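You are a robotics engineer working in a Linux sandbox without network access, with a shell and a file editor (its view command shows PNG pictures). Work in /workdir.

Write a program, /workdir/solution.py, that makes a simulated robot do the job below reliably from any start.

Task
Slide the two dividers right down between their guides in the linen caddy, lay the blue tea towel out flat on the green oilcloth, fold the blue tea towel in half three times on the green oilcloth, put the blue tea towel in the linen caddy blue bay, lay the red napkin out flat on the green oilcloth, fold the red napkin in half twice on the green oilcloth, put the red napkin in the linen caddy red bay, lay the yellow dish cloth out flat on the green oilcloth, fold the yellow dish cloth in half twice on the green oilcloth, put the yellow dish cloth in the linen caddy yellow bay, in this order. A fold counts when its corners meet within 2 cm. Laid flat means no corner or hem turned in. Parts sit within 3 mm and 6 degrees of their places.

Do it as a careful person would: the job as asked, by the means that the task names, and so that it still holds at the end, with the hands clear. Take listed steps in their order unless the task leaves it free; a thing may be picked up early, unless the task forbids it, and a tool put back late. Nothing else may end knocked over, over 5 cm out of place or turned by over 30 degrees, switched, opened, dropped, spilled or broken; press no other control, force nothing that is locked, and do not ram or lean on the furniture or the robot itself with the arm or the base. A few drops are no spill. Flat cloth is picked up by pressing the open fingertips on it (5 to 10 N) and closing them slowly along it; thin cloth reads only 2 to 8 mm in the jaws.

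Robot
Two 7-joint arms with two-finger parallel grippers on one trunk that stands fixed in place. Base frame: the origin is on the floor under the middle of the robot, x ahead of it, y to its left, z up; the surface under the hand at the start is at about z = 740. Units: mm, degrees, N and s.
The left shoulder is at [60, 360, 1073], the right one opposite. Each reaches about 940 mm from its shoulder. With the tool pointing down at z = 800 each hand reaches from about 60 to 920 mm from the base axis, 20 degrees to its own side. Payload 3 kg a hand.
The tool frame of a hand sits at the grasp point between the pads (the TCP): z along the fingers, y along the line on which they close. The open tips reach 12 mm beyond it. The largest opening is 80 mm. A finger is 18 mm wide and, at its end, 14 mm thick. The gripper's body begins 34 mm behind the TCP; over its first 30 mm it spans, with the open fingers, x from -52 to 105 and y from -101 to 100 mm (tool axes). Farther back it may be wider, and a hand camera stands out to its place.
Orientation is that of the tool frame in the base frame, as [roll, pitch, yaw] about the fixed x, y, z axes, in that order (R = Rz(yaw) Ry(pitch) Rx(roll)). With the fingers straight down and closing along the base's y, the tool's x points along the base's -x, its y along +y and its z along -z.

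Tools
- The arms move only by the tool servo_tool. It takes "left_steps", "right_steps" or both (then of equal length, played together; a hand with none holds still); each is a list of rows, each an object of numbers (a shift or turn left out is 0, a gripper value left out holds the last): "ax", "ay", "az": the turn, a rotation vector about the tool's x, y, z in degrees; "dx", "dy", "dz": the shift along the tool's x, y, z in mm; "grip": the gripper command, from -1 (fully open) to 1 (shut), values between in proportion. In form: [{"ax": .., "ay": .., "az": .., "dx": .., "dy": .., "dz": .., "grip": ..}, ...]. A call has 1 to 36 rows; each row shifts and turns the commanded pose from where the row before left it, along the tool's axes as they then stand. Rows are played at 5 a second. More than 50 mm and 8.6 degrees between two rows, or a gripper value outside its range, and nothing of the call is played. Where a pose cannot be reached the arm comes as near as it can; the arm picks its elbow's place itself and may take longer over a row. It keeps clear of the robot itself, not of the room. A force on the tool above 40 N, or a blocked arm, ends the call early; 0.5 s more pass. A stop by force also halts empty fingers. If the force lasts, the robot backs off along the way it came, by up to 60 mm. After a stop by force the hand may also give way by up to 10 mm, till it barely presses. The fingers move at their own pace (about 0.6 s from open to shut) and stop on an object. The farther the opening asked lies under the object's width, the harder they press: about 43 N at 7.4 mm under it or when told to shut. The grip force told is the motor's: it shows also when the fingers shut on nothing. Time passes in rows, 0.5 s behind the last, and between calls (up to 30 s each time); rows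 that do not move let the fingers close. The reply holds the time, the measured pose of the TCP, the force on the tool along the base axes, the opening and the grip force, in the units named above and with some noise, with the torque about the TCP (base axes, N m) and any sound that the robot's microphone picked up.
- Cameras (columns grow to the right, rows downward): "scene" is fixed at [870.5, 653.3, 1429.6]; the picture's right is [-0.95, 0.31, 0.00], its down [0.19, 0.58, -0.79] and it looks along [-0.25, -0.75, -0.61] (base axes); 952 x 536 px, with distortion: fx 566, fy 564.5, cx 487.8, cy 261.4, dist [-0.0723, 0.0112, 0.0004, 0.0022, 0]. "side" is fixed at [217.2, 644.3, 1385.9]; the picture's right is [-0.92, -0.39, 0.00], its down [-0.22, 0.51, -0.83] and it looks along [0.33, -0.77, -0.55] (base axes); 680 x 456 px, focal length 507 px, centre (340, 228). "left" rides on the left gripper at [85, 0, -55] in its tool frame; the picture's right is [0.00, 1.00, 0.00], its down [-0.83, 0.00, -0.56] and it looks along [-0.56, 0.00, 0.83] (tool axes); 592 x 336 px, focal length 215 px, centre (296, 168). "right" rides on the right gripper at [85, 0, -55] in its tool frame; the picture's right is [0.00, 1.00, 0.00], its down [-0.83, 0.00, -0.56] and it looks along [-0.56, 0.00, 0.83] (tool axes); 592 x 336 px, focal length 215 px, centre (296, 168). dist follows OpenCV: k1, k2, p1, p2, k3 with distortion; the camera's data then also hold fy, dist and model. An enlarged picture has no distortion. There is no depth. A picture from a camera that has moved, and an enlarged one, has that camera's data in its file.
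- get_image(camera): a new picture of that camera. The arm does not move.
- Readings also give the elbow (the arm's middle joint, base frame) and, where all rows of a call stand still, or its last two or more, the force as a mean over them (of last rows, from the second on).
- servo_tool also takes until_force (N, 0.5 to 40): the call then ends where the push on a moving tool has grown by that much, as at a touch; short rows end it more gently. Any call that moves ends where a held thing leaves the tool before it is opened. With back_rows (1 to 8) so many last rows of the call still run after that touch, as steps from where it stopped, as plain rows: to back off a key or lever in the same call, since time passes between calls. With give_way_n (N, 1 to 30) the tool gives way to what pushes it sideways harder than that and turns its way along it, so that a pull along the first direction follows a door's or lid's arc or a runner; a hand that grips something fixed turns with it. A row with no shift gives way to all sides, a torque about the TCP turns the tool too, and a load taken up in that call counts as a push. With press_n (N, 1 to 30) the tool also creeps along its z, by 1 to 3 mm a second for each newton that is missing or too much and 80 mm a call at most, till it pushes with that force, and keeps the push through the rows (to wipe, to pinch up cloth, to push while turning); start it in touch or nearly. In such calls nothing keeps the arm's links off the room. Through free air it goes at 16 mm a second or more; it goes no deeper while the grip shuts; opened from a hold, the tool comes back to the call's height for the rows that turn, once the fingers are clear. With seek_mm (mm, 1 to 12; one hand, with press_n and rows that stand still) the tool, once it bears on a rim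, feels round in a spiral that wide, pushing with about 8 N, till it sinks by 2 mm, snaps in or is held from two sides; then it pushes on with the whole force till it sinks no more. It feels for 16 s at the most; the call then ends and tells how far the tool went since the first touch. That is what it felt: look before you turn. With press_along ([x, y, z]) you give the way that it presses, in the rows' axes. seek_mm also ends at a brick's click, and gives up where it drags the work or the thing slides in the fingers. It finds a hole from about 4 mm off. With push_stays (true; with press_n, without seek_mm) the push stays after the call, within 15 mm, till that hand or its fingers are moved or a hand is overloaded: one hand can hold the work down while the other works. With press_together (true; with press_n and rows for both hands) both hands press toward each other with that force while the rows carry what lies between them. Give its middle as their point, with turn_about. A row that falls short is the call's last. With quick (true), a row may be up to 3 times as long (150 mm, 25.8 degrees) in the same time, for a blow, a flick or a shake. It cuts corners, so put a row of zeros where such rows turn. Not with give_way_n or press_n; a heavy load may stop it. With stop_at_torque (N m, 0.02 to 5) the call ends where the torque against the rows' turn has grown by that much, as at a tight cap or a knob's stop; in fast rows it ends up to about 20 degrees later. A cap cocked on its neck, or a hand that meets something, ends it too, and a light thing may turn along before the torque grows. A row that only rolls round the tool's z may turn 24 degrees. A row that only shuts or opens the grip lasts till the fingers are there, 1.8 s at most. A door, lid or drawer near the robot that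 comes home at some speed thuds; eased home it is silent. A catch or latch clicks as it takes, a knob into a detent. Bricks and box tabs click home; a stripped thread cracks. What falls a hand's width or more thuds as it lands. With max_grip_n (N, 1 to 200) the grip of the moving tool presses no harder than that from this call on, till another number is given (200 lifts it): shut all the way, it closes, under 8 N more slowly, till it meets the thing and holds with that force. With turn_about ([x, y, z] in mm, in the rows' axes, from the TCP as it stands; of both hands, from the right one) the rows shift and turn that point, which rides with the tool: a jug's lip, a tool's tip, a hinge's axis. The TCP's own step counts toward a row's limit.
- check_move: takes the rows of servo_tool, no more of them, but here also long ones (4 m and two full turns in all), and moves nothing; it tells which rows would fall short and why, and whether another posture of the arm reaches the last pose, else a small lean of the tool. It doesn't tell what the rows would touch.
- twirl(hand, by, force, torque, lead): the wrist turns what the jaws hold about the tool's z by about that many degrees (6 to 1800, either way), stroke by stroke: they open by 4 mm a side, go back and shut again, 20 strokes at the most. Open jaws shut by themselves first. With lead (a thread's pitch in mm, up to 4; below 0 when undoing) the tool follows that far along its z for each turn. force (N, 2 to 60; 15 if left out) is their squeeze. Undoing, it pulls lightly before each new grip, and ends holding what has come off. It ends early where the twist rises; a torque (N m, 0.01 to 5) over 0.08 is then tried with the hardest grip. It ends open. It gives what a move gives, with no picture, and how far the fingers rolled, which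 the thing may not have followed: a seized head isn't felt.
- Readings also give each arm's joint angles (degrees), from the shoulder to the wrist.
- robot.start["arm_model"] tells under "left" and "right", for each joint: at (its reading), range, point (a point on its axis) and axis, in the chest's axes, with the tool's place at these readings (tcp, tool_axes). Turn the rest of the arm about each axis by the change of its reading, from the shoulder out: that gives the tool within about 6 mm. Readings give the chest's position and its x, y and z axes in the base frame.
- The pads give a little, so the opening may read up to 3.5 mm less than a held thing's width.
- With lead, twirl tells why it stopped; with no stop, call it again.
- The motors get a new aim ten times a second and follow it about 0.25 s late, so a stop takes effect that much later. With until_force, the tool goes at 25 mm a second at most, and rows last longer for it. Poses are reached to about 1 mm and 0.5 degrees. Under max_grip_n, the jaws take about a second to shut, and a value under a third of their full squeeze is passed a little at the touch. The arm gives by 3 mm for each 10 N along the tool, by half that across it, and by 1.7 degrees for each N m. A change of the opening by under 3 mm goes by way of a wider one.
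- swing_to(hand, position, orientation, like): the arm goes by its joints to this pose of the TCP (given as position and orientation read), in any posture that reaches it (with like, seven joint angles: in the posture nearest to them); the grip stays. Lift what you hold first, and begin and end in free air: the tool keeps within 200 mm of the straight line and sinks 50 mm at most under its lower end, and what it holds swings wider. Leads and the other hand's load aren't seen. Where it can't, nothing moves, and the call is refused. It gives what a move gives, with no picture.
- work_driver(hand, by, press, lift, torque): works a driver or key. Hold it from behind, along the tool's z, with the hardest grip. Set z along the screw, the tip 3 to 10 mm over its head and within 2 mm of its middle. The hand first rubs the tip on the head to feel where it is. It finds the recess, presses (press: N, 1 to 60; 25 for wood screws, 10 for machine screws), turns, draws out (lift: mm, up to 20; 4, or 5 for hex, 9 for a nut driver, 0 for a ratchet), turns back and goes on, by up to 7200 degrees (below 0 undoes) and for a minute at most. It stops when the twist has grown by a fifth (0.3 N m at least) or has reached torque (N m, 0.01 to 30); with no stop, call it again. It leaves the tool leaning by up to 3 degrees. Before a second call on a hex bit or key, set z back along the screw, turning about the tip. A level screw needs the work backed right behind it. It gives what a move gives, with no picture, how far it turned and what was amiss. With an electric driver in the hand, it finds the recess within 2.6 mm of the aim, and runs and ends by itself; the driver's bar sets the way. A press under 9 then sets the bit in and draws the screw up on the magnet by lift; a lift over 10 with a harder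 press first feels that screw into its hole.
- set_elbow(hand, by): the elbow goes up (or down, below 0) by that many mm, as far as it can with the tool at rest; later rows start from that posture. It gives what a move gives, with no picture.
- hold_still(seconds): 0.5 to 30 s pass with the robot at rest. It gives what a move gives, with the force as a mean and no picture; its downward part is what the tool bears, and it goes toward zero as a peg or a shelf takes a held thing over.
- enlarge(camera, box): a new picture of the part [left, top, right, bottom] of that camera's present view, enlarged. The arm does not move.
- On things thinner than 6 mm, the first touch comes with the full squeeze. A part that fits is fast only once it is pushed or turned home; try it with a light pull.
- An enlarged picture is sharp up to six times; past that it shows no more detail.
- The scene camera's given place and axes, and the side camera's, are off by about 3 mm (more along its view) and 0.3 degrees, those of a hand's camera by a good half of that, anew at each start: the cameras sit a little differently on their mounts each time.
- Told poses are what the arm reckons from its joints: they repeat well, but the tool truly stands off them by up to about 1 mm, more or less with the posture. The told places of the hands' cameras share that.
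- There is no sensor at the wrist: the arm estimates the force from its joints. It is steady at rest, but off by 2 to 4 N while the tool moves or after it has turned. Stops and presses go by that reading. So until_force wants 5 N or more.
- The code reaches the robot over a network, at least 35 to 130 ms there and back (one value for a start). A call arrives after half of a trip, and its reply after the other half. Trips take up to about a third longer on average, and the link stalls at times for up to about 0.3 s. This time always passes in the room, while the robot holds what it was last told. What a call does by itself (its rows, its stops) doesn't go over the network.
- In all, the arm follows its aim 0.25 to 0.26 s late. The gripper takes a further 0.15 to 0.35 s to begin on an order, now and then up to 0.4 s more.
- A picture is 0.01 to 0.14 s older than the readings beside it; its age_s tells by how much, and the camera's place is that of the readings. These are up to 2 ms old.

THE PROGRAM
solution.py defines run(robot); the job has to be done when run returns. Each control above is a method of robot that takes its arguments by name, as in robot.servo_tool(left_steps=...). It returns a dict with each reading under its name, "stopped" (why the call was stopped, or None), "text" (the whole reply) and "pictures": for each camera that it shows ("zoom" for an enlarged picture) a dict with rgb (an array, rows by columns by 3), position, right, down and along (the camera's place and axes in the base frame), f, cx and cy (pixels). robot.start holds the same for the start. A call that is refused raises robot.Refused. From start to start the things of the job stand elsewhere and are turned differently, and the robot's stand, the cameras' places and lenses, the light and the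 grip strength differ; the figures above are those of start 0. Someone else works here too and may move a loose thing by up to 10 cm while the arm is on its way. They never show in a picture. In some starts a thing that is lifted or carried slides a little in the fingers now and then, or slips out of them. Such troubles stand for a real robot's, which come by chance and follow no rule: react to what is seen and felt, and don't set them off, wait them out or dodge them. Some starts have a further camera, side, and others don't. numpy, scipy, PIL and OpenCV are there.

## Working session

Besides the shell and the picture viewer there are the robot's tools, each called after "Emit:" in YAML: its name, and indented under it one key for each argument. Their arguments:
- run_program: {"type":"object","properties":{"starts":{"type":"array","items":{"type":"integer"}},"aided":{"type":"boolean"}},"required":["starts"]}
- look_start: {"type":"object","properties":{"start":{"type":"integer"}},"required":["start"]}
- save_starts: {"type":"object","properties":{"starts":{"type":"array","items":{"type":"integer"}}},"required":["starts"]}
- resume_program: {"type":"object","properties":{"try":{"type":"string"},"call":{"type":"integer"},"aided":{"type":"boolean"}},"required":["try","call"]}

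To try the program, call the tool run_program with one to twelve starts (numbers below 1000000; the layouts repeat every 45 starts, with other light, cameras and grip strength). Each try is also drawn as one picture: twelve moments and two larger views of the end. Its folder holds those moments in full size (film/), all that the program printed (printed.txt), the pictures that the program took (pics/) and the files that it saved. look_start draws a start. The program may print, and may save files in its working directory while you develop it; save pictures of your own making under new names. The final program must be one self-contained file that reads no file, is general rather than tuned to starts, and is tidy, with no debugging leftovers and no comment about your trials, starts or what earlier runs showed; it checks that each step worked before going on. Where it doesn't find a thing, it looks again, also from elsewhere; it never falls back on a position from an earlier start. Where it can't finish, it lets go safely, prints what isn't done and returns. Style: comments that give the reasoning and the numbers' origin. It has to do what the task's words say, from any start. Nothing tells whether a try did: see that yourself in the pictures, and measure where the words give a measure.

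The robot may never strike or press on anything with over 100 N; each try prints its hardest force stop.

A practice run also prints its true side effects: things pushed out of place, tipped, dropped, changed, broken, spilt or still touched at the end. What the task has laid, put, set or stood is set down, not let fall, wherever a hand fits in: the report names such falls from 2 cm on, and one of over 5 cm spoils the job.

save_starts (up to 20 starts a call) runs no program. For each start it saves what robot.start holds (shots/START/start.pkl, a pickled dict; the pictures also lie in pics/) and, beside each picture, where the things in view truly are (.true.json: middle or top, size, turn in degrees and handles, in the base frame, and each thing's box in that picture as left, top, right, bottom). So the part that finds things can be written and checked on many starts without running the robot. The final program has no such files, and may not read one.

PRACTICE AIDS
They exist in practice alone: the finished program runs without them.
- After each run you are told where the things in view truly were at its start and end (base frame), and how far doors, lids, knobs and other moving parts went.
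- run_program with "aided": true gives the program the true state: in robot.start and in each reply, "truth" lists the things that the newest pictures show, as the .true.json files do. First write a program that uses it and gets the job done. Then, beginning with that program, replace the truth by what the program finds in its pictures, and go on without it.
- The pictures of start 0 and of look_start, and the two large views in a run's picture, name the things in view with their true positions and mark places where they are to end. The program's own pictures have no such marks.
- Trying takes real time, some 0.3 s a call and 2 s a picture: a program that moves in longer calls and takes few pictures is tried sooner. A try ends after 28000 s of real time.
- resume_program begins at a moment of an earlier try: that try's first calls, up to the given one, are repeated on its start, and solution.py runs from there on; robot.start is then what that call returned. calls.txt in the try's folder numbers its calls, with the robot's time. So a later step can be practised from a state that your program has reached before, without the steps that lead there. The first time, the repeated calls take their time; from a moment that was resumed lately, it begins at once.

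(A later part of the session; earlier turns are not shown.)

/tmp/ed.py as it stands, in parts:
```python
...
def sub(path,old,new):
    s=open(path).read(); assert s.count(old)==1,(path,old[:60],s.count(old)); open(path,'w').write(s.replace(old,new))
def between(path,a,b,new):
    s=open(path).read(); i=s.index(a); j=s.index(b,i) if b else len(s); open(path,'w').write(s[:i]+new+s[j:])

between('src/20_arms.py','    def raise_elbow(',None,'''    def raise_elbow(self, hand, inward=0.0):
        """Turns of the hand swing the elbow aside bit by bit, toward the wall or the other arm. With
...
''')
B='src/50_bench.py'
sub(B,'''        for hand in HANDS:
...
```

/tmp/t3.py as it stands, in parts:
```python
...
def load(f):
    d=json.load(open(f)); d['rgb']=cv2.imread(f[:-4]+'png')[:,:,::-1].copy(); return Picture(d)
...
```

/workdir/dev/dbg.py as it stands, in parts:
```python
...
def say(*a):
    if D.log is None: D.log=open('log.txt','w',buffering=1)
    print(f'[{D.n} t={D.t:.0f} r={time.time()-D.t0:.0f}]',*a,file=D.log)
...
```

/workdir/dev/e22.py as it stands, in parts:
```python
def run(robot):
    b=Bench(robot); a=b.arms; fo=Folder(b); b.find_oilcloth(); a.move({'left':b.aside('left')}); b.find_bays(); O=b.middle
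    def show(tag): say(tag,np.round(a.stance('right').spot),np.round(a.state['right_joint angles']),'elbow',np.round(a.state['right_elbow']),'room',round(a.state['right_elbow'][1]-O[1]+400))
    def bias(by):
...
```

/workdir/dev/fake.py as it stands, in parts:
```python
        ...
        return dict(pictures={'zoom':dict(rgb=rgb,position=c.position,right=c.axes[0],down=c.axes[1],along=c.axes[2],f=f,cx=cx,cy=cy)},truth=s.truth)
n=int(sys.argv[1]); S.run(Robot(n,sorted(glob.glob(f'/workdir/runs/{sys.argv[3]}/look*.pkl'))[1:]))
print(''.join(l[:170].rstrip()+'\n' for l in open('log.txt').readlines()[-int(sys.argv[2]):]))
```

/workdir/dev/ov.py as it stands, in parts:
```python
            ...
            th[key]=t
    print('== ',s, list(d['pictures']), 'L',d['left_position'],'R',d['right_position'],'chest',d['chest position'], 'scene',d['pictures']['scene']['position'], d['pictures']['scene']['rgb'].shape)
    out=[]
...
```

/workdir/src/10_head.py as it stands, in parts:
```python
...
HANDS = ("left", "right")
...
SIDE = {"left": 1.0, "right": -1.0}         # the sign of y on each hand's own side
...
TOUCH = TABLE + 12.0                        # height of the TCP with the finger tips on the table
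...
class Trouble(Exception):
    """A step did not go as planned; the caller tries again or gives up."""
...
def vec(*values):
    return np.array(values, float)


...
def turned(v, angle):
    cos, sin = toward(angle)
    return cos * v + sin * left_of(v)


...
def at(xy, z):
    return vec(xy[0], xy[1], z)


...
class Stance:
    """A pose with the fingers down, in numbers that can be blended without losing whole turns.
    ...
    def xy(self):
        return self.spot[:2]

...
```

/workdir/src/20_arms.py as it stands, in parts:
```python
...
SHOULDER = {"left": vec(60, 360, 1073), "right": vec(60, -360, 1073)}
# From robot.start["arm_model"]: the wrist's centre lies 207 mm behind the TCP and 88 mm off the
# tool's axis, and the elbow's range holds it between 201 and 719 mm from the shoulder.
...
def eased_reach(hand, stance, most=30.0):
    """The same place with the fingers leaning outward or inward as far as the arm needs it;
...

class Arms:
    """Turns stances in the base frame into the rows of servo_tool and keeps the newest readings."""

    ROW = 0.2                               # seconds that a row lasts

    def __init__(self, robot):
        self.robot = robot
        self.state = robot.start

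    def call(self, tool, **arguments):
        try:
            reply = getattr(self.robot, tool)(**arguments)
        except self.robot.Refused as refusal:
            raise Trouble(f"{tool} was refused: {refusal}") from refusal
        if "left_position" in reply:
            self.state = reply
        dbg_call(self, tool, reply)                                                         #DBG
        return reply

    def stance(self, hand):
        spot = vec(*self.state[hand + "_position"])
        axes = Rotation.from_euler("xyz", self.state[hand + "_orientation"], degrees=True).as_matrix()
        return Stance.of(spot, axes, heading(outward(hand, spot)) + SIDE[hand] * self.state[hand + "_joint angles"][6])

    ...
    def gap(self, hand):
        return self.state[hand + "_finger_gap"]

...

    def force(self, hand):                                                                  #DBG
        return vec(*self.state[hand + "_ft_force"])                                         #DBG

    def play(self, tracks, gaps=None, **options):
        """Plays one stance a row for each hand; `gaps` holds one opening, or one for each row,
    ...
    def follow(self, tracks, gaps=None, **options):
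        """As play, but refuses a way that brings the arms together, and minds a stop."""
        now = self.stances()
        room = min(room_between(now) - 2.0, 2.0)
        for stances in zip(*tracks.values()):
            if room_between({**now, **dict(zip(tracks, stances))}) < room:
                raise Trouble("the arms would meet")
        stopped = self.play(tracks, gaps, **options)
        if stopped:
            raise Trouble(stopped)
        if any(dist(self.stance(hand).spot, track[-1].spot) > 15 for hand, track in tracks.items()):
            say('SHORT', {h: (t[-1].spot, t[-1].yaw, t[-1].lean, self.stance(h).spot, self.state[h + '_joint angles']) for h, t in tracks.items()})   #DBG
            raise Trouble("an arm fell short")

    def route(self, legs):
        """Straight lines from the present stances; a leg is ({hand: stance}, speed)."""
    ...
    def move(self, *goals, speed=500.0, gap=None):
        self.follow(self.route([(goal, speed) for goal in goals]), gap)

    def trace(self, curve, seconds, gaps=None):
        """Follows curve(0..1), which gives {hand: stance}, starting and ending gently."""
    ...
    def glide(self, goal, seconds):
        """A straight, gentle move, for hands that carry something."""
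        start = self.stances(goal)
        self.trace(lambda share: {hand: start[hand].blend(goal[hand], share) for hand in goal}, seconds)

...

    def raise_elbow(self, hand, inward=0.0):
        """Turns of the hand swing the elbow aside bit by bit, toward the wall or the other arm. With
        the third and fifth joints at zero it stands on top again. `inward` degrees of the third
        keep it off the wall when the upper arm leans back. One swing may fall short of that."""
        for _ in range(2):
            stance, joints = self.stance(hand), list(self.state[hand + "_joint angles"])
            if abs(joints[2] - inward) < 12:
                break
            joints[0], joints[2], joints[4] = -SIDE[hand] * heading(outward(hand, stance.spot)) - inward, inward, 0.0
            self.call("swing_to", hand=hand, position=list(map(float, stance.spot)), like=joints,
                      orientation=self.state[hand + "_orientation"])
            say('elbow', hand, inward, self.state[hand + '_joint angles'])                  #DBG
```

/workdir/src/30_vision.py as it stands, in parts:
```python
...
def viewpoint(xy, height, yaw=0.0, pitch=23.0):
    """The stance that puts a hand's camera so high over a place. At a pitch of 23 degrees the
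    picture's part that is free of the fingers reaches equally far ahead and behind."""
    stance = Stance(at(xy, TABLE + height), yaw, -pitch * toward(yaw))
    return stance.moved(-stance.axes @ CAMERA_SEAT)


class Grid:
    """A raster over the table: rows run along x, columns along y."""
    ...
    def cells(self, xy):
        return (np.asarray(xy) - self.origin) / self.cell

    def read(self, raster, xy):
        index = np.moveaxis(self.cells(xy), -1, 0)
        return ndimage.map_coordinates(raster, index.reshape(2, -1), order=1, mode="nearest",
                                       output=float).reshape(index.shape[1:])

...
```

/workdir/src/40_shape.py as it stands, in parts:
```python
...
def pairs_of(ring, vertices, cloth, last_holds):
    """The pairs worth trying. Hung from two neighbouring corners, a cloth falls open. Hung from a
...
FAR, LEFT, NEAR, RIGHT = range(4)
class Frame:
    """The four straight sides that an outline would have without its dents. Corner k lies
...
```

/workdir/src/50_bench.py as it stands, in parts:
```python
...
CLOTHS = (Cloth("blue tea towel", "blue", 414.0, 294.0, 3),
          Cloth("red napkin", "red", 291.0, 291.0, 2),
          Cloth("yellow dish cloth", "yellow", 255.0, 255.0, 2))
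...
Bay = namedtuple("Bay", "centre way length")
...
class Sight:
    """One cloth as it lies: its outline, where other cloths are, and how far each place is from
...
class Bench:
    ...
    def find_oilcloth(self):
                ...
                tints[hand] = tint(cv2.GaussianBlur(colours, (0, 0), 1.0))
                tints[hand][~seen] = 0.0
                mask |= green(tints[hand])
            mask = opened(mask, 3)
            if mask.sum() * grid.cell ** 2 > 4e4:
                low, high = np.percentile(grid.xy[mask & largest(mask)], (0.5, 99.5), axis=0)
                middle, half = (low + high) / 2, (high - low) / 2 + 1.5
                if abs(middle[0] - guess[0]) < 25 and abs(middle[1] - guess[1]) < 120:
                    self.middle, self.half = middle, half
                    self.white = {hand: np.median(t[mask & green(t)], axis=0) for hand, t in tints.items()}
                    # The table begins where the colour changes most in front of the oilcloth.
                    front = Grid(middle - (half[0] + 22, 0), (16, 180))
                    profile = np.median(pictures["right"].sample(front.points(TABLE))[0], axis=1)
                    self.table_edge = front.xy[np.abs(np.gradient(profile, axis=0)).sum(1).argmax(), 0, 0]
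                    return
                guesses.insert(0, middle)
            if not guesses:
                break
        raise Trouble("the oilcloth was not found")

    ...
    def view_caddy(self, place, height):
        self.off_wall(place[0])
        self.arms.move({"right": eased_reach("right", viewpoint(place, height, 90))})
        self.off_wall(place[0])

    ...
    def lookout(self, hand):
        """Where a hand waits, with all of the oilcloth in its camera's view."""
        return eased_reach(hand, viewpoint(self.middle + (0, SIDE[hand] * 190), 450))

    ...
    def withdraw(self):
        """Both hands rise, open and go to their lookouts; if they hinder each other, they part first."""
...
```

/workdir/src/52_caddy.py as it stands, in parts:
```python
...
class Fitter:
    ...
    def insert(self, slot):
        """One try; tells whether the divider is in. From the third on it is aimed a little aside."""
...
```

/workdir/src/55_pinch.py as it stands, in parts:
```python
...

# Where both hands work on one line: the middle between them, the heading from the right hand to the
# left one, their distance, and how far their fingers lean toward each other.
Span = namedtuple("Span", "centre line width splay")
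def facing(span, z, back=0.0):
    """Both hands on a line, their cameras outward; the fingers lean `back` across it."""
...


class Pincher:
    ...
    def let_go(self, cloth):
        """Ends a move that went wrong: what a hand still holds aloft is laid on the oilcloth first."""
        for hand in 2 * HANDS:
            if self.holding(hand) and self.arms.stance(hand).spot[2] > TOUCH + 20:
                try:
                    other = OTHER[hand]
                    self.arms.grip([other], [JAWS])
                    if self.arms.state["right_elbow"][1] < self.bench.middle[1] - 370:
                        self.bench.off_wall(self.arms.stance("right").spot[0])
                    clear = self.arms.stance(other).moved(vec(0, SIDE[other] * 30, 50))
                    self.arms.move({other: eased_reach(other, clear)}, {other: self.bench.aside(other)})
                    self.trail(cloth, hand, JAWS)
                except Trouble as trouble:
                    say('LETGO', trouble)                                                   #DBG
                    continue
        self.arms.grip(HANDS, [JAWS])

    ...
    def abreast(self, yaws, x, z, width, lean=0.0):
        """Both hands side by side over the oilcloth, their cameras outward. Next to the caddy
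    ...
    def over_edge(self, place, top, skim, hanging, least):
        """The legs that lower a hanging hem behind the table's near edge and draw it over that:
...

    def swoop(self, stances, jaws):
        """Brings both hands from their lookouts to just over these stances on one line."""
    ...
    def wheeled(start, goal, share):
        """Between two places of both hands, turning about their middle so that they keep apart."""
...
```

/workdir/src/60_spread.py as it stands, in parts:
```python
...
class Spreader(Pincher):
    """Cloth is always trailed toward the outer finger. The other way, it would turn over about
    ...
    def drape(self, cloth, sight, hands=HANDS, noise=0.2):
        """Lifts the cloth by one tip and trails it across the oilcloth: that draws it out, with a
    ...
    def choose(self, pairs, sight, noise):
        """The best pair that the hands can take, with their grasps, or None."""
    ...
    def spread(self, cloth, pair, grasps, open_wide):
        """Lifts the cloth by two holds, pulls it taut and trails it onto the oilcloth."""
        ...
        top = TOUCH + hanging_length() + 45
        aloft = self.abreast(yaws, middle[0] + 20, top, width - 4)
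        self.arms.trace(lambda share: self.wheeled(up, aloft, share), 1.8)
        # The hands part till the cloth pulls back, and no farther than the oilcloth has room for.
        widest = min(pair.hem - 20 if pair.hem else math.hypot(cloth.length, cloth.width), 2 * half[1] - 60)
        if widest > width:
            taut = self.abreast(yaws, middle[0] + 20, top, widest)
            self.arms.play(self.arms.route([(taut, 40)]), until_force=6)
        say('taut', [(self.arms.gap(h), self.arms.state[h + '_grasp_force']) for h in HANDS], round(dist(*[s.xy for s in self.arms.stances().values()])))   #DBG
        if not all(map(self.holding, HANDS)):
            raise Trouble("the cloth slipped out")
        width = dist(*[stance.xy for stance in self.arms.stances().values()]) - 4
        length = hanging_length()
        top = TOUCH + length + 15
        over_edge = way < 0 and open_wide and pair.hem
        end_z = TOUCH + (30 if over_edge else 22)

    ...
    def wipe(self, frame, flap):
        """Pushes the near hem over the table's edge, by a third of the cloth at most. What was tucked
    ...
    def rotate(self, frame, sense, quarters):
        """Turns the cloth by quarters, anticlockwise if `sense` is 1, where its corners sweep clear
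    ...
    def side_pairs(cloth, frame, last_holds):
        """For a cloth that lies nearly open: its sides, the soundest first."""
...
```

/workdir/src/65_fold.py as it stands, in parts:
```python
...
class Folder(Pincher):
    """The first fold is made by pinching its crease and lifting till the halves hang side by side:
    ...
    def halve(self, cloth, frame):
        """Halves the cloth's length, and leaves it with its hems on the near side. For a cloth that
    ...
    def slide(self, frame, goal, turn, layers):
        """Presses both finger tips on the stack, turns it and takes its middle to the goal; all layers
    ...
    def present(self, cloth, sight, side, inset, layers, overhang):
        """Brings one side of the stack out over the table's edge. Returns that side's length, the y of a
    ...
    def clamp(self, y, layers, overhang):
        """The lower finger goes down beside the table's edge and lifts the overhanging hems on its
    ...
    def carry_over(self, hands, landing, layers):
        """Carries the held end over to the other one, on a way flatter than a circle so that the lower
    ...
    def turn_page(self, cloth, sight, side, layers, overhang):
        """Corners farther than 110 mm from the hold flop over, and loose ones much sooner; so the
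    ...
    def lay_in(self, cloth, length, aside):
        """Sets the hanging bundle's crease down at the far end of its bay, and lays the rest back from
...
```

```bash
cd /workdir; cat > dev/ik.py <<'E'
import sys,pickle,glob,numpy as np,types
from scipy.spatial.transform import Rotation as Ro
src=''.join(open(f).read() for f in sorted(glob.glob('/workdir/src/*.py')))
src='\n'.join((l[:len(l)-len(l.lstrip())]+'pass' if l.rstrip().endswith('#DBG') else l) for l in src.split('\n') if not l.strip().startswith('def force') and 'return vec(*self.state[hand + "_ft_force"])' not in l)
S=types.ModuleType('S'); exec(src,S.__dict__)
st0=pickle.load(open(sorted(glob.glob('/workdir/shots/*/start.pkl'))[0],'rb'))
np.set_printoptions(precision=0,suppress=True,linewidth=200)
def fk(h,q):
    M=st0['arm_model'][h]; R=np.eye(3); t=np.array([0,0,1073.]); P=[];A=[]
    for k in range(7):
        p=R@M['point'][k]+t; a=R@M['axis'][k]; a=a/np.linalg.norm(a); P.append(p);A.append(a)
        Q=Ro.from_rotvec(a*np.radians(q[k]-M['at'][k])).as_matrix(); R=Q@R; t=Q@(t-p)+p
    return R@M['tcp']+t,R@np.array(M['tool_axes']).T,np.array(P),np.array(A)
def step(h,q,x,R,W=np.ones(7),n=4):
    x0,R0,_,_=fk(h,q); rv=Ro.from_matrix(R@R0.T).as_rotvec(); rg=np.array(st0['arm_model'][h]['range'])
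    for i in range(1,n+3):
        s=min(1,i/n); xa,Ra,P,A=fk(h,q); e=np.r_[(x0+(x-x0)*s-xa)/1000,Ro.from_matrix(Ro.from_rotvec(rv*s).as_matrix()@R0@Ra.T).as_rotvec()]
        J=np.vstack([np.cross(A,(xa-P)/1000).T,A.T])*W; q=np.clip(q+np.degrees(W*(J.T@np.linalg.solve(J@J.T+1e-5*np.eye(6),e))),rg[:,0],rg[:,1])
    return q
def swivel(h,q,score):
    x,R,_,_=fk(h,q); best=(score(q),q)
    for sg in (1,-1):
        p=q.copy(); last=None
        for i in range(70):
            xa,Ra,P,A=fk(h,p); J=np.vstack([np.cross(A,(xa-P)/1000).T,A.T]); n=np.linalg.svd(J)[2][-1]
            n=n*(sg*np.sign(n[0]) if last is None else np.sign(n@last)); last=n; p=step(h,p+2*n,x,R,n=1)
            if score(p)<best[0]: best=(score(p),p)
            elif score(p)>best[0]+5: break
    return best[1]
class Robot:
    class Refused(Exception): pass
    def __init__(s): s.q={h:np.array(st0[h+'_joint angles']) for h in S.HANDS}; s.low=0; s.gap=dict.fromkeys(S.HANDS,80); s.start=s.reply()
    def reply(s):
        d=dict(stopped=None,time_s=0)
        for h,q in s.q.items():
            x,R,P,A=fk(h,q); d.update({h+'_position':list(x),h+'_orientation':list(Ro.from_matrix(R).as_euler('xyz',degrees=True)),h+'_joint angles':list(q),h+'_elbow':P[3],h+'_finger_gap':max(3,s.gap[h]),h+'_grasp_force':40})
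        return d
    def servo_tool(s,**k):
        for h in S.HANDS:
            x,R,_,_=fk(h,s.q[h])
            for r in k.get(h+'_steps',[]):
                x=x+R@[r['dx'],r['dy'],r['dz']]; R=R@Ro.from_rotvec([r['ax'],r['ay'],r['az']],degrees=True).as_matrix(); s.q[h]=step(h,s.q[h],x,R)
                if 'grip' in r: s.gap[h]=40*(1-r['grip'])
                if h=='right': s.low=min(s.low,fk(h,s.q[h])[2][3][1])
        return s.reply()
    def swing_to(s,hand,like,**k): s.q[hand]=swivel(hand,s.q[hand],lambda q:np.linalg.norm(q-like)); return s.reply()
    def set_elbow(s,hand,by): s.q[hand]=swivel(hand,s.q[hand],lambda q:-fk(hand,q)[2][3][2]); return s.reply()
def bench(O):
    r=Robot(); b=S.Bench(r); b.middle=S.vec(*O); b.half=S.vec(200,235); b.stand=b.middle+(300,-60); b.table_edge=O[0]-215.
    C=b.middle+(83,-355); b.bays={'blue':S.Bay(C+(-178,0),S.vec(1,0),134),'yellow':S.Bay(C+(-18,0),S.vec(1,0),150),'red':S.Bay(C+(160,0),S.vec(1,0),170)}
    return r,b
E
cat > /tmp/t1.py <<'E'
import sys; sys.path.insert(0,'/workdir/dev'); from ik import *; globals().update({k:v for k,v in S.__dict__.items() if k[0]!='_'})
r,b=bench((521,-44)); a=b.arms; fo=Folder(b); O=b.middle
def show(tag): print(tag,np.round(a.stance('right').spot),np.round(a.state['right_joint angles']),'elbow',np.round(a.state['right_elbow']))
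def bias(j1):
    r.q['right']=swivel('right',r.q['right'],lambda q:abs(q[0]-j1)); a.state=r.reply(); show('bias')
for j1,kind in ((8,'M'),(10,'S'),(-6,'M'),(-10,'S'),(-27,'M')):
            a.move({h:b.lookout(h) for h in HANDS}); bias(j1)
            if kind=='M':
                span=Span(O-(35,0),0,260,4); fo.swoop(facing(span,TOUCH+50),46); show('down')
                top=TOUCH+210; a.glide(facing(span,top),1.7); show('up')
                square=span._replace(line=90.0); end=O-(10,0)
                legs=fo.over_edge(lambda x,z,back: facing(square._replace(centre=vec(x,end[1])),z,back),top,TOUCH+70,189,18)
                brink,back=vec(b.table_edge-28,end[1]),-legs.pop(0)[0]['right'].lean[0]
                for s0,s1 in ((0,.33),(.33,.66),(.66,1)):
                    a.trace(lambda s:(lambda share:facing(span._replace(centre=span.centre+(brink-span.centre)*share,line=90*share),top,back*share))(s0+(s1-s0)*s),1.0); show('turn')
                a.follow(a.route(legs[:3])); show('on')
            else:
                st={'left':Stance(at(O+(60,160),TOUCH+70),-120),'right':Stance(at(O+(-120,-10),TOUCH+70),70)}; a.move(st); show('down')
                yaws={'left':-90,'right':90}; al=fo.abreast(yaws,O[0]+20,1100,330); a.trace(lambda s:fo.wheeled(st,al,s),2.4); show('aloft')
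                legs=fo.over_edge(lambda x,z,back:fo.abreast(yaws,x,z,330,-back),1150,TOUCH+70,270,0); a.glide(legs[0][0],1.6); show('brink'); a.follow(a.route(legs[1:3])); show('low')
E
time python3 /tmp/t1.py
```

```text
bias [ 578. -234. 1106.] [ 8. 11.  4. 97.  4. 95. 12.] elbow [ 197. -335. 1368.]
down [356. -44. 806.] [ 21.  16.  21. 149. -33.  15.  73.] elbow [ 199. -275. 1356.]
up [356. -44. 962.] [ 17. -13.  31. 150.   6.  39.  43.] elbow [  46. -319. 1397.]
turn [ 304. -108.  962.] [ 32. -28.  15. 165.  22.  38.  -2.] elbow [ -19. -384. 1389.]
turn [ 283. -156.  962.] [ 36. -34.  -1. 168.  20.  50. -38.] elbow [ -25. -425. 1382.]
turn [ 278. -174.  962.] [ 40. -27.  -9. 161.  13.  64. -65.] elbow [  16. -414. 1392.]
on [ 401. -174.  822.] [ 40.  11. -13. 148.  23.  39. -83.] elbow [ 177. -287. 1369.]
bias [ 578. -234. 1106.] [ 9. 11.  3. 97.  4. 95. 12.] elbow [ 197. -333. 1368.]
down [401. -54. 822.] [ 26.  15.  14. 145. -10.  21. -21.] elbow [ 193. -273. 1358.]
aloft [ 541. -217. 1100.] [ 14.  -7.   7. 122. -11.  70. -66.] elbow [ 101. -340. 1396.]
brink [ 278. -217. 1150.] [ 23. -52.  12. 149.  -1.  89. -60.] elbow [-131. -423. 1330.]
low [ 326. -217. 1020.] [ 20. -39.  13. 161.  -2.  63. -59.] elbow [ -75. -390. 1369.]
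bias [ 578. -234. 1106.] [-6. 11. 20. 97.  2. 95. 14.] elbow [ 200. -347. 1368.]
down [356. -44. 806.] [  6.  19.  34. 148. -44.  18.  81.] elbow [ 219. -296. 1351.]
up [356. -44. 962.] [  0. -16.  49. 150.  15.  40.  37.] elbow [  22. -298. 1391.]
turn [ 304. -108.  962.] [ 19. -30.  28. 165.  32.  41.  -9.] elbow [ -44. -356. 1382.]
turn [ 283. -156.  962.] [ 24. -34.  12. 168.  29.  53. -44.] elbow [ -48. -389. 1380.]
turn [ 278. -174.  962.] [ 26. -26.   5. 161.  20.  66. -71.] elbow [  -3. -382. 1393.]
on [ 401. -174.  822.] [ 24.  10.   2. 148.  18.  38. -80.] elbow [ 184. -302. 1369.]
bias [ 578. -234. 1106.] [-10.  12.  24.  97.   1.  95.  14.] elbow [ 201. -351. 1367.]
down [401. -54. 822.] [  8.  17.  30. 144. -23.  23. -12.] elbow [ 213. -297. 1355.]
aloft [ 541. -217. 1100.] [ -8.  -8.  28. 122.  -8.  69. -68.] elbow [  96. -327. 1396.]
brink [ 278. -217. 1150.] [  7. -56.  23. 149.   8.  90. -71.] elbow [-164. -355. 1311.]
low [ 326. -217. 1020.] [  4. -43.  30. 161.  10.  64. -69.] elbow [-108. -330. 1352.]
bias [ 578. -234. 1106.] [-28.  14.  44.  97.  -3.  95.  18.] elbow [ 206. -372. 1365.]
down [356. -44. 806.] [-79. -23. 135. 148.  44.  18.  17.] elbow [  82. -176. 1342.]
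up [356. -44. 962.] [-14. -23.  64. 149.  27.  43.  28.] elbow [ -11. -266. 1377.]
turn [ 304. -108.  962.] [  9. -34.  39. 164.  41.  45. -15.] elbow [ -69. -327. 1371.]
turn [ 283. -156.  962.] [ 14. -36.  24. 167.  36.  56. -50.] elbow [ -68. -357. 1373.]
turn [ 278. -174.  962.] [ 15. -27.  17. 160.  25.  68. -75.] elbow [ -18. -355. 1390.]
on [ 401. -174.  822.] [ 10.  11.  15. 148.  14.  37. -77.] elbow [ 190. -315. 1369.]
real	0m3.385s
user	0m3.290s
sys	0m0.137s
```

```bash
cd /workdir; cat > /tmp/t2.py <<'E'
import sys,re; sys.path.insert(0,'/workdir/dev'); from ik import *; globals().update({k:v for k,v in S.__dict__.items() if k[0]!='_'})
for f in sorted(glob.glob('runs/07[2-6]*/log.txt')):
    p=sorted(glob.glob(f[:-7]+'look*.pkl'))
    if not p: continue
    O=pickle.load(open(p[0],'rb'))['O']; last=0
    for l in open(f):
        if 'STOP' in l and 'right hand' in l and 'blocked' in l:
            n=int(l[1:].split()[0]); v=[eval(x) for x in re.findall(r'\[[-\d, ]+\]',l)]
            if n>last+6: x,R,P,A=fk('right',np.array(v[3],float)); print(f[5:-8],n,O,v[2],v[3],'elbow',P[3],P[2],'rel',round(P[3][1]-O[1]),l[l.find('blocked'):l.find('[',20)][:45])
            last=n
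E
python3 /tmp/t2.py; sed -n 1,171p src/40_shape.py | grep -n "^def \|^class \|namedtuple\|^[A-Z]" ; sed -n 86,139p src/30_vision.py
```

```text
074_start109 235 [470. -91.] [429, -351, 1006] [54, -28, -44, 148, -34, 70, -28] elbow [  50. -471. 1380.] [ -27. -480. 1352.] rel -380 blocked (forearm on something outside) 
074_start109 298 [470. -91.] [427, -277, 1167] [61, -35, -34, 130, -25, 91, -34] elbow [  40. -492. 1371.] [ -28. -519. 1332.] rel -401 blocked (forearm on something outside) 
074_start109 335 [470. -91.] [425, -255, 1135] [63, -36, -33, 136, -28, 84, -17] elbow [  41. -496. 1369.] [ -24. -525. 1329.] rel -405 blocked (forearm on something outside) 
074_start109 368 [470. -91.] [296, -294, 1027] [46, -40, -26, 156, -16, 87, -57] elbow [ -16. -490. 1363.] [ -81. -506. 1315.] rel -399 blocked (forearm on something outside) 
074_start109 475 [470. -91.] [366, -226, 1006] [59, -33, -37, 153, -15, 66, 36] elbow [  42. -486. 1374.] [ -29. -508. 1338.] rel -395 blocked (forearm on something outside) 
074_start109 489 [470. -91.] [274, -132, 960] [64, -38, -25, 171, -11, 41, 33] elbow [  32. -497. 1368.] [ -25. -535. 1322.] rel -406 blocked (forearm on something outside) 
074_start109 569 [470. -91.] [339, -270, 1028] [54, -37, -31, 153, -20, 80, -52] elbow [  16. -493. 1368.] [ -52. -514. 1325.] rel -402 blocked (forearm on something outside) 
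074_start109 610 [470. -91.] [317, -303, 1022] [48, -34, -31, 152, -16, 87, -14] elbow [  12. -476. 1374.] [ -58. -491. 1335.] rel -385 blocked (forearm on something outside) 
074_start109 668 [470. -91.] [304, -284, 1026] [48, -39, -27, 156, -17, 85, -60] elbow [  -7. -490. 1365.] [ -73. -508. 1319.] rel -399 blocked (forearm on something outside) 
074_start109 693 [470. -91.] [232, -254, 1091] [36, -60, 1, 161, -5, 92, -55] elbow [-129. -495. 1302.] [-161. -521. 1231.] rel -404 blocked (forearm on something outside) 
074_start119 408 [523. -46.] [291, -160, 963] [48, -32, -14, 166, 7, 51, -28] elbow [   8. -447. 1383.] [ -52. -484. 1341.] rel -401 blocked (forearm on something outside) 
074_start99 236 [468. -90.] [377, -237, 1016] [61, -33, -40, 151, -16, 69, 35] elbow [  49. -490. 1372.] [ -23. -511. 1338.] rel -399 blocked (forearm on something outside) 
074_start99 244 [468. -90.] [374, -234, 1015] [61, -33, -40, 151, -16, 69, 35] elbow [  49. -490. 1372.] [ -23. -511. 1338.] rel -399 blocked (forearm on something outside) 
074_start99 258 [468. -90.] [264, -141, 962] [56, -40, -16, 173, -2, 42, 24] elbow [  -1. -491. 1366.] [ -54. -528. 1315.] rel -400 blocked (forearm on something outside) 
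074_start99 308 [468. -90.] [337, -215, 1191] [48, -45, -13, 139, -12, 87, -30] elbow [ -38. -496. 1353.] [ -90. -526. 1296.] rel -406 blocked (forearm on something outside) 
076_start109 370 [470. -93.] [264, -291, 1030] [42, -41, -21, 158, -10, 92, -13] elbow [ -31. -482. 1362.] [ -94. -499. 1312.] rel -389 blocked (forearm on something outside) 
076_start109 556 [470. -93.] [404, -366, 983] [47, -31, -40, 156, -41, 66, -38] elbow [  25. -476. 1376.] [ -51. -479. 1344.] rel -383 blocked (forearm on something outside) 
076_start91 185 [521. -40.] [425, -181, 908] [93, -20, -72, 155, -40, 34, -14] elbow [ 143. -440. 1379.] [  66. -468. 1370.] rel -400 blocked (forearm on something outside) 
076_start91 563 [521. -40.] [430, -185, 914] [88, -18, -67, 154, -34, 34, -17] elbow [ 133. -430. 1383.] [  57. -458. 1374.] rel -390 blocked (forearm on something outside) 
076_start99 444 [468. -90.] [247, -232, 1144] [36, -59, 5, 154, -6, 92, -52] elbow [-129. -489. 1306.] [-159. -519. 1236.] rel -399 blocked (forearm on something outside) 
7:Vertex = namedtuple("Vertex", "xy angle ways runs blunt index")
10:def evenly(ring):
19:def line_through(points):
26:def straight_run(points):
35:def vertices_of(ring):
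55:def inward(vertex):
60:def squareness(vertex):
68:Hold = namedtuple("Hold", "xy inward slack tail jaws")
69:JAWS = 44.0                                 # a narrower pinch misses, a wider one leaves a longer crease
70:TAIL = 12.0                                 # nearly all of the outer finger's tip is on the cloth
72:Pair = namedtuple("Pair", "worth holds hem")
75:def tip_hold(vertex):
79:def hem_hold(ring, vertex, edge, way, along=13.0):
85:def pairs_of(ring, vertices, cloth, last_holds):
125:FAR, LEFT, NEAR, RIGHT = range(4)
128:class Frame:
        self.shape = tuple(int(round(2 * h / cell)) + 1 for h in half)
        self.xy = self.origin + cell * np.moveaxis(np.indices(self.shape), 0, -1)

    def points(self, z):
        return np.dstack([self.xy, np.full(self.shape, float(z))])

    def corners(self, z):
        return self.points(z)[[0, 0, -1, -1], [0, -1, -1, 0]]

    def cells(self, xy):
        return (np.asarray(xy) - self.origin) / self.cell

    def read(self, raster, xy):
        index = np.moveaxis(self.cells(xy), -1, 0)
        return ndimage.map_coordinates(raster, index.reshape(2, -1), order=1, mode="nearest",
                                       output=float).reshape(index.shape[1:])

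    def outline(self, mask):
        """The longest outer contour of a mask, anticlockwise seen from above."""
        contours, _ = cv2.findContours(mask.astype(np.uint8), cv2.RETR_EXTERNAL, cv2.CHAIN_APPROX_NONE)
        ring = self.origin + self.cell * max(contours, key=cv2.contourArea)[:, 0, ::-1]
        return ring if cv2.contourArea(ring.astype(np.float32), True) > 0 else ring[::-1]


def tint(colours):
    """log(red / green) and log(blue / green): these hold under shadow and exposure."""
    logs = np.log(np.maximum(colours - BLACK, 4.0))
    return logs[..., [0, 2]] - logs[..., 1:2]


def disc(radius):
    return cv2.getStructuringElement(cv2.MORPH_ELLIPSE, (2 * radius + 1, 2 * radius + 1))


def opened(mask, radius):
    return cv2.morphologyEx(mask.astype(np.uint8), cv2.MORPH_OPEN, disc(radius)) > 0


def closed(mask, radius):
    return cv2.morphologyEx(mask.astype(np.uint8), cv2.MORPH_CLOSE, disc(radius)) > 0


def grown(mask, radius):
    return cv2.dilate(mask.astype(np.uint8), disc(radius)) > 0


def largest(mask):
    """The largest connected part of a mask, with its holes filled."""
    labels, count = ndimage.label(mask)
    if count == 0:
        return mask
    return ndimage.binary_fill_holes(labels == 1 + np.argmax(np.bincount(labels.ravel())[1:]))
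```

```bash
cd /workdir; mkdir -p old/ctx17; cp src/*.py old/ctx17/; cat > /tmp/t3.py <<'E'
import sys,re,os; sys.path.insert(0,'/workdir/dev'); from ik import *; globals().update({k:v for k,v in S.__dict__.items() if k[0]!='_'})
from multiprocessing import Pool
def sight_of(b,ring):
    g=Grid(b.middle,(250,290)); m=np.zeros(g.shape,np.uint8); cv2.fillPoly(m,[np.int32(g.cells(ring)[:,::-1])],1); m=m>0
    return Sight(g,m,[m,m],np.zeros_like(m),(g.xy[...,1]<b.caddy_edge)|(g.xy[...,0]<b.table_edge-7))
def rect(c,lx,ly,t): return np.array([c+turned(vec(x*lx/2,y*ly/2),t) for x,y in ((1,1),(-1,1),(-1,-1),(1,-1))])
looks=sorted(glob.glob('/workdir/runs/076*/look*.pkl'))
def job(O):
    rng=np.random.default_rng(1); r,b=bench(O); a=b.arms; fo=Folder(b); sp=Spreader(b); out={}; b.see=lambda *x,**k:None
    calls=[0]; c0=a.call
    def call(tool,**k):
        calls[0]+=tool!='servo_tool'; return c0(tool,**k)
    a.call=call
    def do(tag,f):
        try: b.withdraw()
        except Trouble as t: out.setdefault('W '+str(t)[:12],[]).append(0); r.__init__(); a.state=r.start; b.withdraw()
        r.low=0; calls[0]=0
        try: f(); n=calls[0]; b.withdraw()
        except Trouble as t: n=calls[0]; tag+=' T:'+str(t)[:14]
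        out.setdefault(tag,[]).append(str(round(r.low-O[1]+400))+"'"*n)
    for k in range(8):
        do('M3',lambda:fo.halve(CLOTHS[0],Frame(sight_of(b,rect(b.middle+rng.normal((-20,0),(20,6)),294,414,rng.normal(0,5))).ring)))
    for k in range(4):
        do('M2',lambda:fo.halve(CLOTHS[1+k%2],Frame(sight_of(b,rect(b.middle+rng.normal((-20,0),(20,15)),*[CLOTHS[1+k%2].width]*2,rng.normal(0,12))).ring)))
    for k in range(3):
        c=CLOTHS[k]; L=c.length/2**(c.folds-1)
        do('slide',lambda:fo.slide(Frame(sight_of(b,rect(b.middle+(-50,0),L,c.width,0)).ring),b.middle-(30,5),-90,2))
        do('slide+',lambda:fo.slide(Frame(sight_of(b,rect(b.middle+(-140,0),c.width/2,L,0)).ring),b.middle-(30,5),90,4))
        do('page',lambda:fo.turn_page(c,sight_of(b,rect(b.middle+(-30,-5),c.width,L,0)),NEAR,2,19) or fo.carry_over(['right'],vec(b.table_edge+c.width-60,2),2))
        do('bay',lambda:b.view_caddy(b.bays[c.colour].centre,300))
        def stow():
            w,y,reach=fo.present(c,sight_of(b,rect(b.middle+(-30,-5),L,c.width/2,0)),NEAR,48,2,21); fo.clamp(y,2,21); fo.lay_in(c,reach[0],w/2-48); b.view_caddy(b.bays[c.colour].centre+(0,10),340)
        do('stow',stow)
    for k in range(4):
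        F=Frame(sight_of(b,rect(b.middle+rng.normal((-20,0),(20,6)),294,414,rng.normal(0,5))).ring)
        do('rot',lambda:sp.rotate(F,(1,-1)[k%2],2)); do('wipe',lambda:sp.wipe(F,30))
    for f in rng.choice(looks,int(sys.argv[1]),replace=False):
        d=pickle.load(open(f,'rb')); c=[c for c in CLOTHS if c.name==d['name']][0]
        try: s=sight_of(b,d['ring']-d['O']+O)
        except Exception: continue
        share=s.area/c.length/c.width; pairs=pairs_of(s.ring,s.vertices,c,[])
        if share>0.75: pairs=sp.side_pairs(c,Frame(s.ring),[])+pairs
        ch=sp.choose(pairs,s,0.02) if share>0.28 else None
        if ch: do('spread',lambda:sp.spread(c,*ch,share>0.66))
        else: do('drape',lambda:sp.drape(c,s))
    return out
if __name__=='__main__':
    Os=[(470,-91),(521,-42),(521,-91),(521,-141),(571,-42),(571,-91)]
    for O,out in zip(Os,Pool(6).map(job,Os)):
        print('==',O)
        for k,v in out.items(): print('  ',k,*sorted(v,key=lambda x:int(str(x).strip("'")))[:14])
E
nproc; export OMP_NUM_THREADS=1; time python3 /tmp/t3.py 36
```

```text
2
== (470, -91)
   M3 -180 -179 -168 -138 78 86 107
   M3 T:an arm fell sh 144
   M2 -167 -134 -86 -83
   slide -39 143 143
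   slide+ 39 87 88
   page 143 146 147
   bay 135''' 142 213''''
   stow 82'' 103' 109''
   rot 32 36 78 93
   wipe 89 95 142 142
   spread 61 62 66 78 78 83 84 88 90 91 92 94 95 97
   drape 140 140 142 142 142 142 142
== (521, -42)
   M3 -203 -203 -202 -201 -201 -201 -200 -45
   M2 -212 -206 -181 -180
   slide -104 89 89
   slide+ -116 62 62
   page -102 92 92
   bay -217'''' 100' 109'
   stow 43''' 74'' 78''
   rot 45 201 204 297
   wipe 215 218 226 228
   spread 7 35 39 43 50 50 51 52 55 55 55 57 58 59
   drape 74 74 76 76 83 83 93
== (521, -91)
   M3 39 40 49 52 53 60 62 71
   M2 75 116 127 127
   slide 129 130 136
   slide+ 97 98 98
   page 133 133 133
   bay 125 137' 139'
   stow 73'' 102'' 106''
   rot 66 74 77 87
   wipe 60 98 101 231
   spread 51 59 72 73 74 74 77 78 80 83 84 84 86 90
   drape 114 114 116 122 122 127 143
== (521, -141)
   M3 142 144 163 166 167 168 168 168
   M2 150 154 160 167
   slide 171 171 172
   slide+ 132 132 133
   page 172 175 176
   bay 165 169' 175'
   stow 103''' 132' 150'
   rot T:an arm fell sh 111
   wipe 142 185 292 292
   rot 110 127 240
   spread 73 84 104 104 106 110 112 112 114 117 121 121 124 125
   drape 155 155 160 162 163 166 172
== (571, -42)
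   M3 80 81 81 81 81 81 82 82
   M2 61 79 82 95
   slide 50 80 91
   slide+ 58 63 71
   page 65 74 80
   bay 74 99' 110'
   stow 35''' 76'' 83''
   rot 4 15 16 37
   wipe 60 61 64 74
   spread 2 5 9 11 21 21 21 22 31 34 41 42 42 48
   drape 46 48 57 62 71 79 80
== (571, -91)
   M3 116 116 117 117 117 118 118 118
   M2 98 113 117 126
   slide 112 117 127
   slide+ 97 103 106
   page 107 110 117
   bay 128 136' 140'
   stow 65'' 103'' 121''
   rot 38 60 65 285
   wipe 87 106 314 315
   spread 319 319 322 322 322 322 322 323 323 323 323 323 323 323
   drape 237 248 296 296 297 318 319
real	2m3.813s
user	4m1.091s
sys	0m1.426s
```

```bash
cd /workdir; python3 - <<'E'
import pickle,glob
s=pickle.load(open(sorted(glob.glob('shots/*/start.pkl'))[0],'rb')); print([k for k in s]); print(s.get('chest position'), type(s['arm_model']['right']['at']))
exec(open('/tmp/ed.py').read().split("between('src/20")[0])
sub('src/20_arms.py','''class Arms:
    """Turns stances''','''class Linkage:
    """One arm's joints, from robot.start["arm_model"]. The arm follows its rows with the least turn
    of its joints, so the way that its elbow will take can be told beforehand."""

    def __init__(self, start, hand):
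        self.model = {key: np.array(value, float) for key, value in start["arm_model"][hand].items()}
        self.chest = vec(*start["chest position"])

    def posed(self, joints):
        """The tool's place and axes, and a point and the direction of each joint's axis."""
        turn, shift, points, axes = np.eye(3), self.chest, [], []
        for angle, point, axis in zip(np.radians(joints - self.model["at"]), self.model["point"], self.model["axis"]):
            points.append(turn @ point + shift)
            axes.append(turn @ axis)
            spin = cv2.Rodrigues(axes[-1] * angle)[0]
            turn, shift = spin @ turn, spin @ (shift - points[-1]) + points[-1]
        return turn @ self.model["tcp"] + shift, turn @ self.model["tool_axes"].T, np.array(points), np.array(axes)

    def reach(self, joints, stance):
        """The joint angles on arriving at a stance close by, and the elbow's place then."""
        for share in (1 / 4, 1 / 3, 1 / 2, 1, 1):
            spot, tool, points, axes = self.posed(joints)
            error = share * np.r_[(stance.spot - spot) / 1000, cv2.Rodrigues(stance.axes @ tool.T)[0].ravel()]
            rates = np.vstack([np.cross(axes, (spot - points) / 1000).T, axes.T])
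            step = rates.T @ np.linalg.solve(rates @ rates.T + 1e-5 * np.eye(6), error)
            joints = np.clip(joints + np.degrees(step), *self.model["range"].T)
        return joints, points[3]

    def rightmost(self, joints, track):
        """The least y of the elbow along a track."""
        least = math.inf
        for stance in track:
            joints, elbow = self.reach(joints, stance)
            least = min(least, elbow[1])
        return least


class Arms:
    """Turns stances''')
sub('src/20_arms.py','''        self.state = robot.start

''','''        self.state = robot.start
        self.right_arm = Linkage(robot.start, "right")
        self.wall = -math.inf               # the least y that the right elbow may come to

''')
sub('src/20_arms.py','''        stopped = self.play(tracks, gaps, **options)
        if stopped:
            raise Trouble(stopped)
''','''        if "right" in tracks:
            self.mind_wall(tracks["right"])
        stopped = self.play(tracks, gaps, **options)
        if stopped:
            raise Trouble(stopped)
''')
sub('src/20_arms.py','''    def raise_elbow(self''','''    def swing(self, hand, joints):
        """Changes an arm's posture, with the tool staying where it is."""
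        self.call("swing_to", hand=hand, position=list(self.state[hand + "_position"]),
                  orientation=list(self.state[hand + "_orientation"]), like=list(map(float, joints)))
        say('elbow', hand, np.round(joints), self.state[hand + '_joint angles'])            #DBG

    def mind_wall(self, track):
        """If the right elbow would come too near the wall on this track, it is first swung by as little
        as avoids that. The first and third joints turn against each other for it."""
        now, joints = self.stance("right"), vec(*self.state["right_joint angles"])
        unswung = self.right_arm.rightmost(joints, track)
        if unswung > min(self.wall, self.state["right_elbow"][1] - 8):
            return
        choices = []
        for by in (-12, -24, 12, -36, 24, -50, 36, -70, 50):
            posture = joints
            for _ in range(4):
                posture = self.right_arm.reach(posture + vec(by, 0, -by, 0, 0, 0, 0) / 4, now)[0]
            choices.append((self.right_arm.rightmost(posture, [now] + track), posture))
            if choices[-1][0] > self.wall + 15:
                break
        least, posture = max(choices, key=lambda choice: choice[0])
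        say('wall', round(unswung - self.wall), round(least - self.wall), joints)           #DBG
        if least > unswung + 8:
            self.swing("right", posture)

    def raise_elbow(self''')
between('src/20_arms.py','            self.call("swing_to", hand=hand, position=list(map(float, stance.spot))','XXXX','') if 0 else None
t=open('src/20_arms.py').read(); i=t.index('            self.call("swing_to", hand=hand, position=list(map(float, stance.spot))'); t=t[:i]+'            self.swing(hand, joints)\n'; open('src/20_arms.py','w').write(t)
sub('src/50_bench.py','''                    self.middle, self.half = middle, half
''','''                    self.middle, self.half = middle, half
                    # The wall is 490 mm right of the oilcloth's middle, and the arm up to 110 mm thick there.
                    self.arms.wall = middle[1] - 365
''')
sub('src/50_bench.py','''        """Where a hand waits, with all of the oilcloth in its camera's view."""
        return eased_reach(hand, viewpoint(self.middle + (0, SIDE[hand] * 190), 450))''','''        """Where a hand waits, with all of the oilcloth in its camera's view. Nearer than x = 520, the
        right upper arm would stand upright, and its elbow could not be set."""
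        place = self.middle + (max(0.0, 520 - self.middle[0]) * (hand == "right"), SIDE[hand] * 190)
        return eased_reach(hand, viewpoint(place, 450))''')
E
sed -i 's/Q=Ro.from_rotvec(a\*np.radians(q\[k\]-M\[.at.\]\[k\])).as_matrix()/Q=cv2.Rodrigues(a*np.radians(q[k]-M["at"][k]))[0]/; s/^import sys,pickle/import cv2,sys,pickle/' dev/ik.py
python3 - <<'E'
t=open('/workdir/dev/ik.py').read()
t=t.replace("Ro.from_matrix(Ro.from_rotvec(rv*s).as_matrix()@R0@Ra.T).as_rotvec()","cv2.Rodrigues(cv2.Rodrigues(rv*s)[0]@R0@Ra.T)[0].ravel()")
t=t.replace("s.start=s.reply()","s.start={**s.reply(),'arm_model':st0['arm_model'],'chest position':[0,0,1073]}; s.dev=[]")
t=t.replace("def swing_to(s,hand,like,**k): s.q[hand]=swivel(hand,s.q[hand],lambda q:np.linalg.norm(q-like)); return s.reply()",
"""def swing_to(s,hand,like,**k):
        q0=s.q[hand]; x,R,_,_=fk(hand,q0); q=np.array(like)
        if q[1]<-5 and x[2]>1090 and x[0]>560: q[1]*=-1
        q=step(hand,q,x,R,n=8); s.q[hand]=q; s.dev.append(round(np.linalg.norm(fk(hand,(q+q0)/2)[0]-x))); return s.reply()""")
t=t.replace("b.table_edge=O[0]-215.","b.table_edge=O[0]-215.; b.arms.wall=O[1]-365")
open('/workdir/dev/ik.py','w').write(t)
t=open('/tmp/t3.py').read()
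t=t.replace("r.low=0; calls[0]=0","r.low=0; calls[0]=0; r.dev=[]").replace("f(); n=calls[0]","f(); n=list(r.dev)").replace("n=calls[0]; tag","n=list(r.dev); tag").replace('''+"'"*n)''','''+"".join(f"'{x}" for x in n))''').replace('''int(str(x).strip("'"))''','''int(str(x).split("'")[0])''')
t=t.replace("Os=[(470,-91),(521,-42),(521,-91),(521,-141),(571,-42),(571,-91)]","Os=[(470,-91),(521,-42),(571,-42)]").replace("Pool(6)","Pool(3)").replace("[:14]","[:24]")
open('/tmp/t3.py','w').write(t)
E
export OMP_NUM_THREADS=1; time python3 /tmp/t3.py 20
```

```text
['stopped', 'text', 'time_s', 'left_position', 'left_orientation', 'left_ft_force', 'left_moment', 'left_finger_gap', 'left_grasp_force', 'left_joint angles', 'left_elbow', 'right_position', 'right_orientation', 'right_ft_force', 'right_moment', 'right_finger_gap', 'right_grasp_force', 'right_joint angles', 'right_elbow', 'chest position', 'chest axes', 'pictures', 'arm_model']
[0.1, -0.1, 1072.9] <class 'list'>
== (470, -91)
   M3 -91'1'5 31'1'16 48'9 51'1 87 88 89 114
   M2 T:an arm fell short 128
   M2 -24'16 128 134
   slide 130 132 139
   slide+ 80 80 80
   page 133 135 135
   bay 125 134'1 139'3
   stow 71'1'4 103'1 108'3
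   rot 75 86 91 91
   wipe 114 115 117 119
   spread 61 62 73 76 78 81 83 84 86 87 87 94 98 103 104 106 108 112 121
   drape 144
== (521, -42)
   M3 56 73 73 73 73 73 74 74
   M2 82 86 87 87
   slide 88 89 98
   slide+ 62 62 62
   page 91 91 91
   bay 71'2 99'2 109'2
   stow 43'1'1 74'1'3 78'1'3
   rot 43 45 54 56
   wipe 60 61 64 67
   spread 38 44 51 54 55 56 56 60 61 63 64 66 67 71 74 75 76 77 77
   drape 90
== (571, -42)
   M3 80 81 81 81 81 81 81 81
   M2 62 78 81 94
   slide 70 81 91
   slide+ 63 67 71
   page 65 69 74
   bay 75 100'6 109'6
   stow 45'2'0'1 75'3'2 83'2'2
   rot 42'4 49'2'4 73'5 74'5
   wipe 64 64 65 65
   spread 36'1 37'1 43 47 51'1 54'1 56 61 61'1 64 64 64 65'2 66 73 74 78 78 78
   drape 55
real	0m44.869s
user	1m25.431s
sys	0m0.663s
```

```bash
cd /workdir; python3 - <<'E'
t=open('/workdir/dev/ik.py').read()
t=t.replace("q=step(hand,q,x,R,n=8); s.q","q=swivel(hand,step(hand,q,x,R,n=8),lambda p:np.linalg.norm(p-like)); s.q")
open('/workdir/dev/ik.py','w').write(t)
t=open('/tmp/t3.py').read()
t=t[:t.index("    for k in range(3):\n        c=CLOTHS[k]")]+"    return out\n"+t[t.index("if __name__"):]
t=t.replace("for k in range(4):\n        do('M2'","for k in range(12):\n        do('M2'").replace("range(8)","range(12)").replace(",(571,-42)]","]")
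t=t.replace("        calls[0]+=tool!='servo_tool'; return c0(tool,**k)","        x=c0(tool,**k); hist.append((tool,np.round(x['right_position']),np.round(x['right_joint angles']),round(x['right_elbow'][1]-O[1]+400),round(r.low-O[1]+400))); return x").replace("calls=[0];","calls=[0]; hist=[];")
t=t.replace("r.low=0; calls[0]=0;","r.low=0; del hist[:-1];").replace("        out.setdefault(tag,[])","        if r.low-O[1]+400<20 or 'T:' in tag: print(O,tag,*['\\n   '+' '.join(map(str,h)) for h in hist[:14]])\n        out.setdefault(tag,[])")
open('/tmp/t4.py','w').write(t)
E
export OMP_NUM_THREADS=1; time python3 /tmp/t4.py 20 | head -130
```

```text
(470, -91) M3 
   swing_to [ 577. -281. 1106.] [-20.  10.  30.  99.  -1.  95.  11.] 126 51 
   servo_tool [ 286. -100.  892.] [  1. -22.  57. 164.  35.  33.  22.] 199 128 
   servo_tool [325. -98. 758.] [ -6.  27.  36. 151. -68.  17.  92.] 159 128 
   servo_tool [325. -98. 751.] [ -4.  29.  34. 150. -71.  17.  94.] 162 128 
   servo_tool [325. -98. 748.] [ -4.  29.  34. 150. -72.  17.  95.] 163 128 
   servo_tool [325. -98. 748.] [ -4.  29.  34. 150. -72.  17.  95.] 163 128 
   swing_to [325. -98. 748.] [  5.  27.  26. 151. -66.  13.  91.] 184 128 
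   servo_tool [325. -98. 963.] [-96.  27. 138. 157. -25.  46.  60.] 37 37 
   swing_to [ 328. -101.  963.] [-121.   21.  164.  158.   -8.   43.   48.] 84 37 
   servo_tool [ 227. -221.  963.] [-100.   44.  121.  161.  -10.   81.  -44.] -66 -90 
   servo_tool [ 555. -221.  770.] [-27.  43.  41. 118. -31.  51. -55.] 61 -90 
   servo_tool [ 387. -221.  774.] [  -8.   19.   18.  152. -106.    8.   24.] 131 -90 
   servo_tool [ 329. -221.  834.] [-15.  -7.  46. 168.   0.  25. -59.] 184 -90 
   servo_tool [ 577. -281. 1106.] [-27.  11.  38.  99.  -2.  95.  12.] 119 -90
(470, -91) M2 
   swing_to [ 577. -281. 1106.] [-20.  10.  30.  99.  -1.  95.  11.] 126 114 
   servo_tool [ 271. -122.  892.] [  1. -26.  56. 166.  35.  40.  22.] 197 127 
   servo_tool [ 311. -121.  758.] [-20.  30.  46. 154. -80.  22.  99.] 116 113 
   servo_tool [ 311. -121.  751.] [-19.  32.  44. 153. -82.  22. 101.] 116 113 
   servo_tool [ 311. -121.  748.] [-18.  33.  44. 152. -83.  22. 101.] 117 113 
   servo_tool [ 311. -121.  748.] [-18.  33.  44. 152. -83.  22. 101.] 117 113 
   swing_to [ 311. -121.  748.] [  0.  26.  28. 154. -74.  12.  97.] 169 113 
   servo_tool [ 311. -121.  902.] [-90.  23. 127. 164. -33.  35.  65.] 52 52 
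   swing_to [ 313. -123.  901.] [-123.   16.  164.  165.   -8.   30.   47.] 109 52 
   servo_tool [ 227. -220.  901.] [-92.  31. 110. 163.  -8.  70. -52.] -10 -56 
   servo_tool [ 524. -220.  770.] [-25.  38.  39. 125. -27.  46. -57.] 74 -56 
   servo_tool [ 524. -220.  770.] [-25.  38.  39. 125. -27.  46. -57.] 74 -56 
   servo_tool [ 524. -220.  830.] [-30.  30.  45. 127. -21.  52. -60.] 78 -56 
   servo_tool [ 577. -281. 1106.] [-29.  12.  40.  99.  -3.  95.  12.] 116 -56
== (470, -91)
   M3 -90'1'6 31'1'16 48'9 51'1 81 87 88 89 93 97'1 114 114
   M2 -56'5'8 119 127 127 127 128 128 128 128 128 128 133
== (521, -42)
   M3 73 73 73 73 73 73 73 73'1 73 73 73 74
   M2 86 87 87 87 87 87 87 87 87 87 88 97
real	0m19.765s
user	0m35.789s
sys	0m0.309s
```

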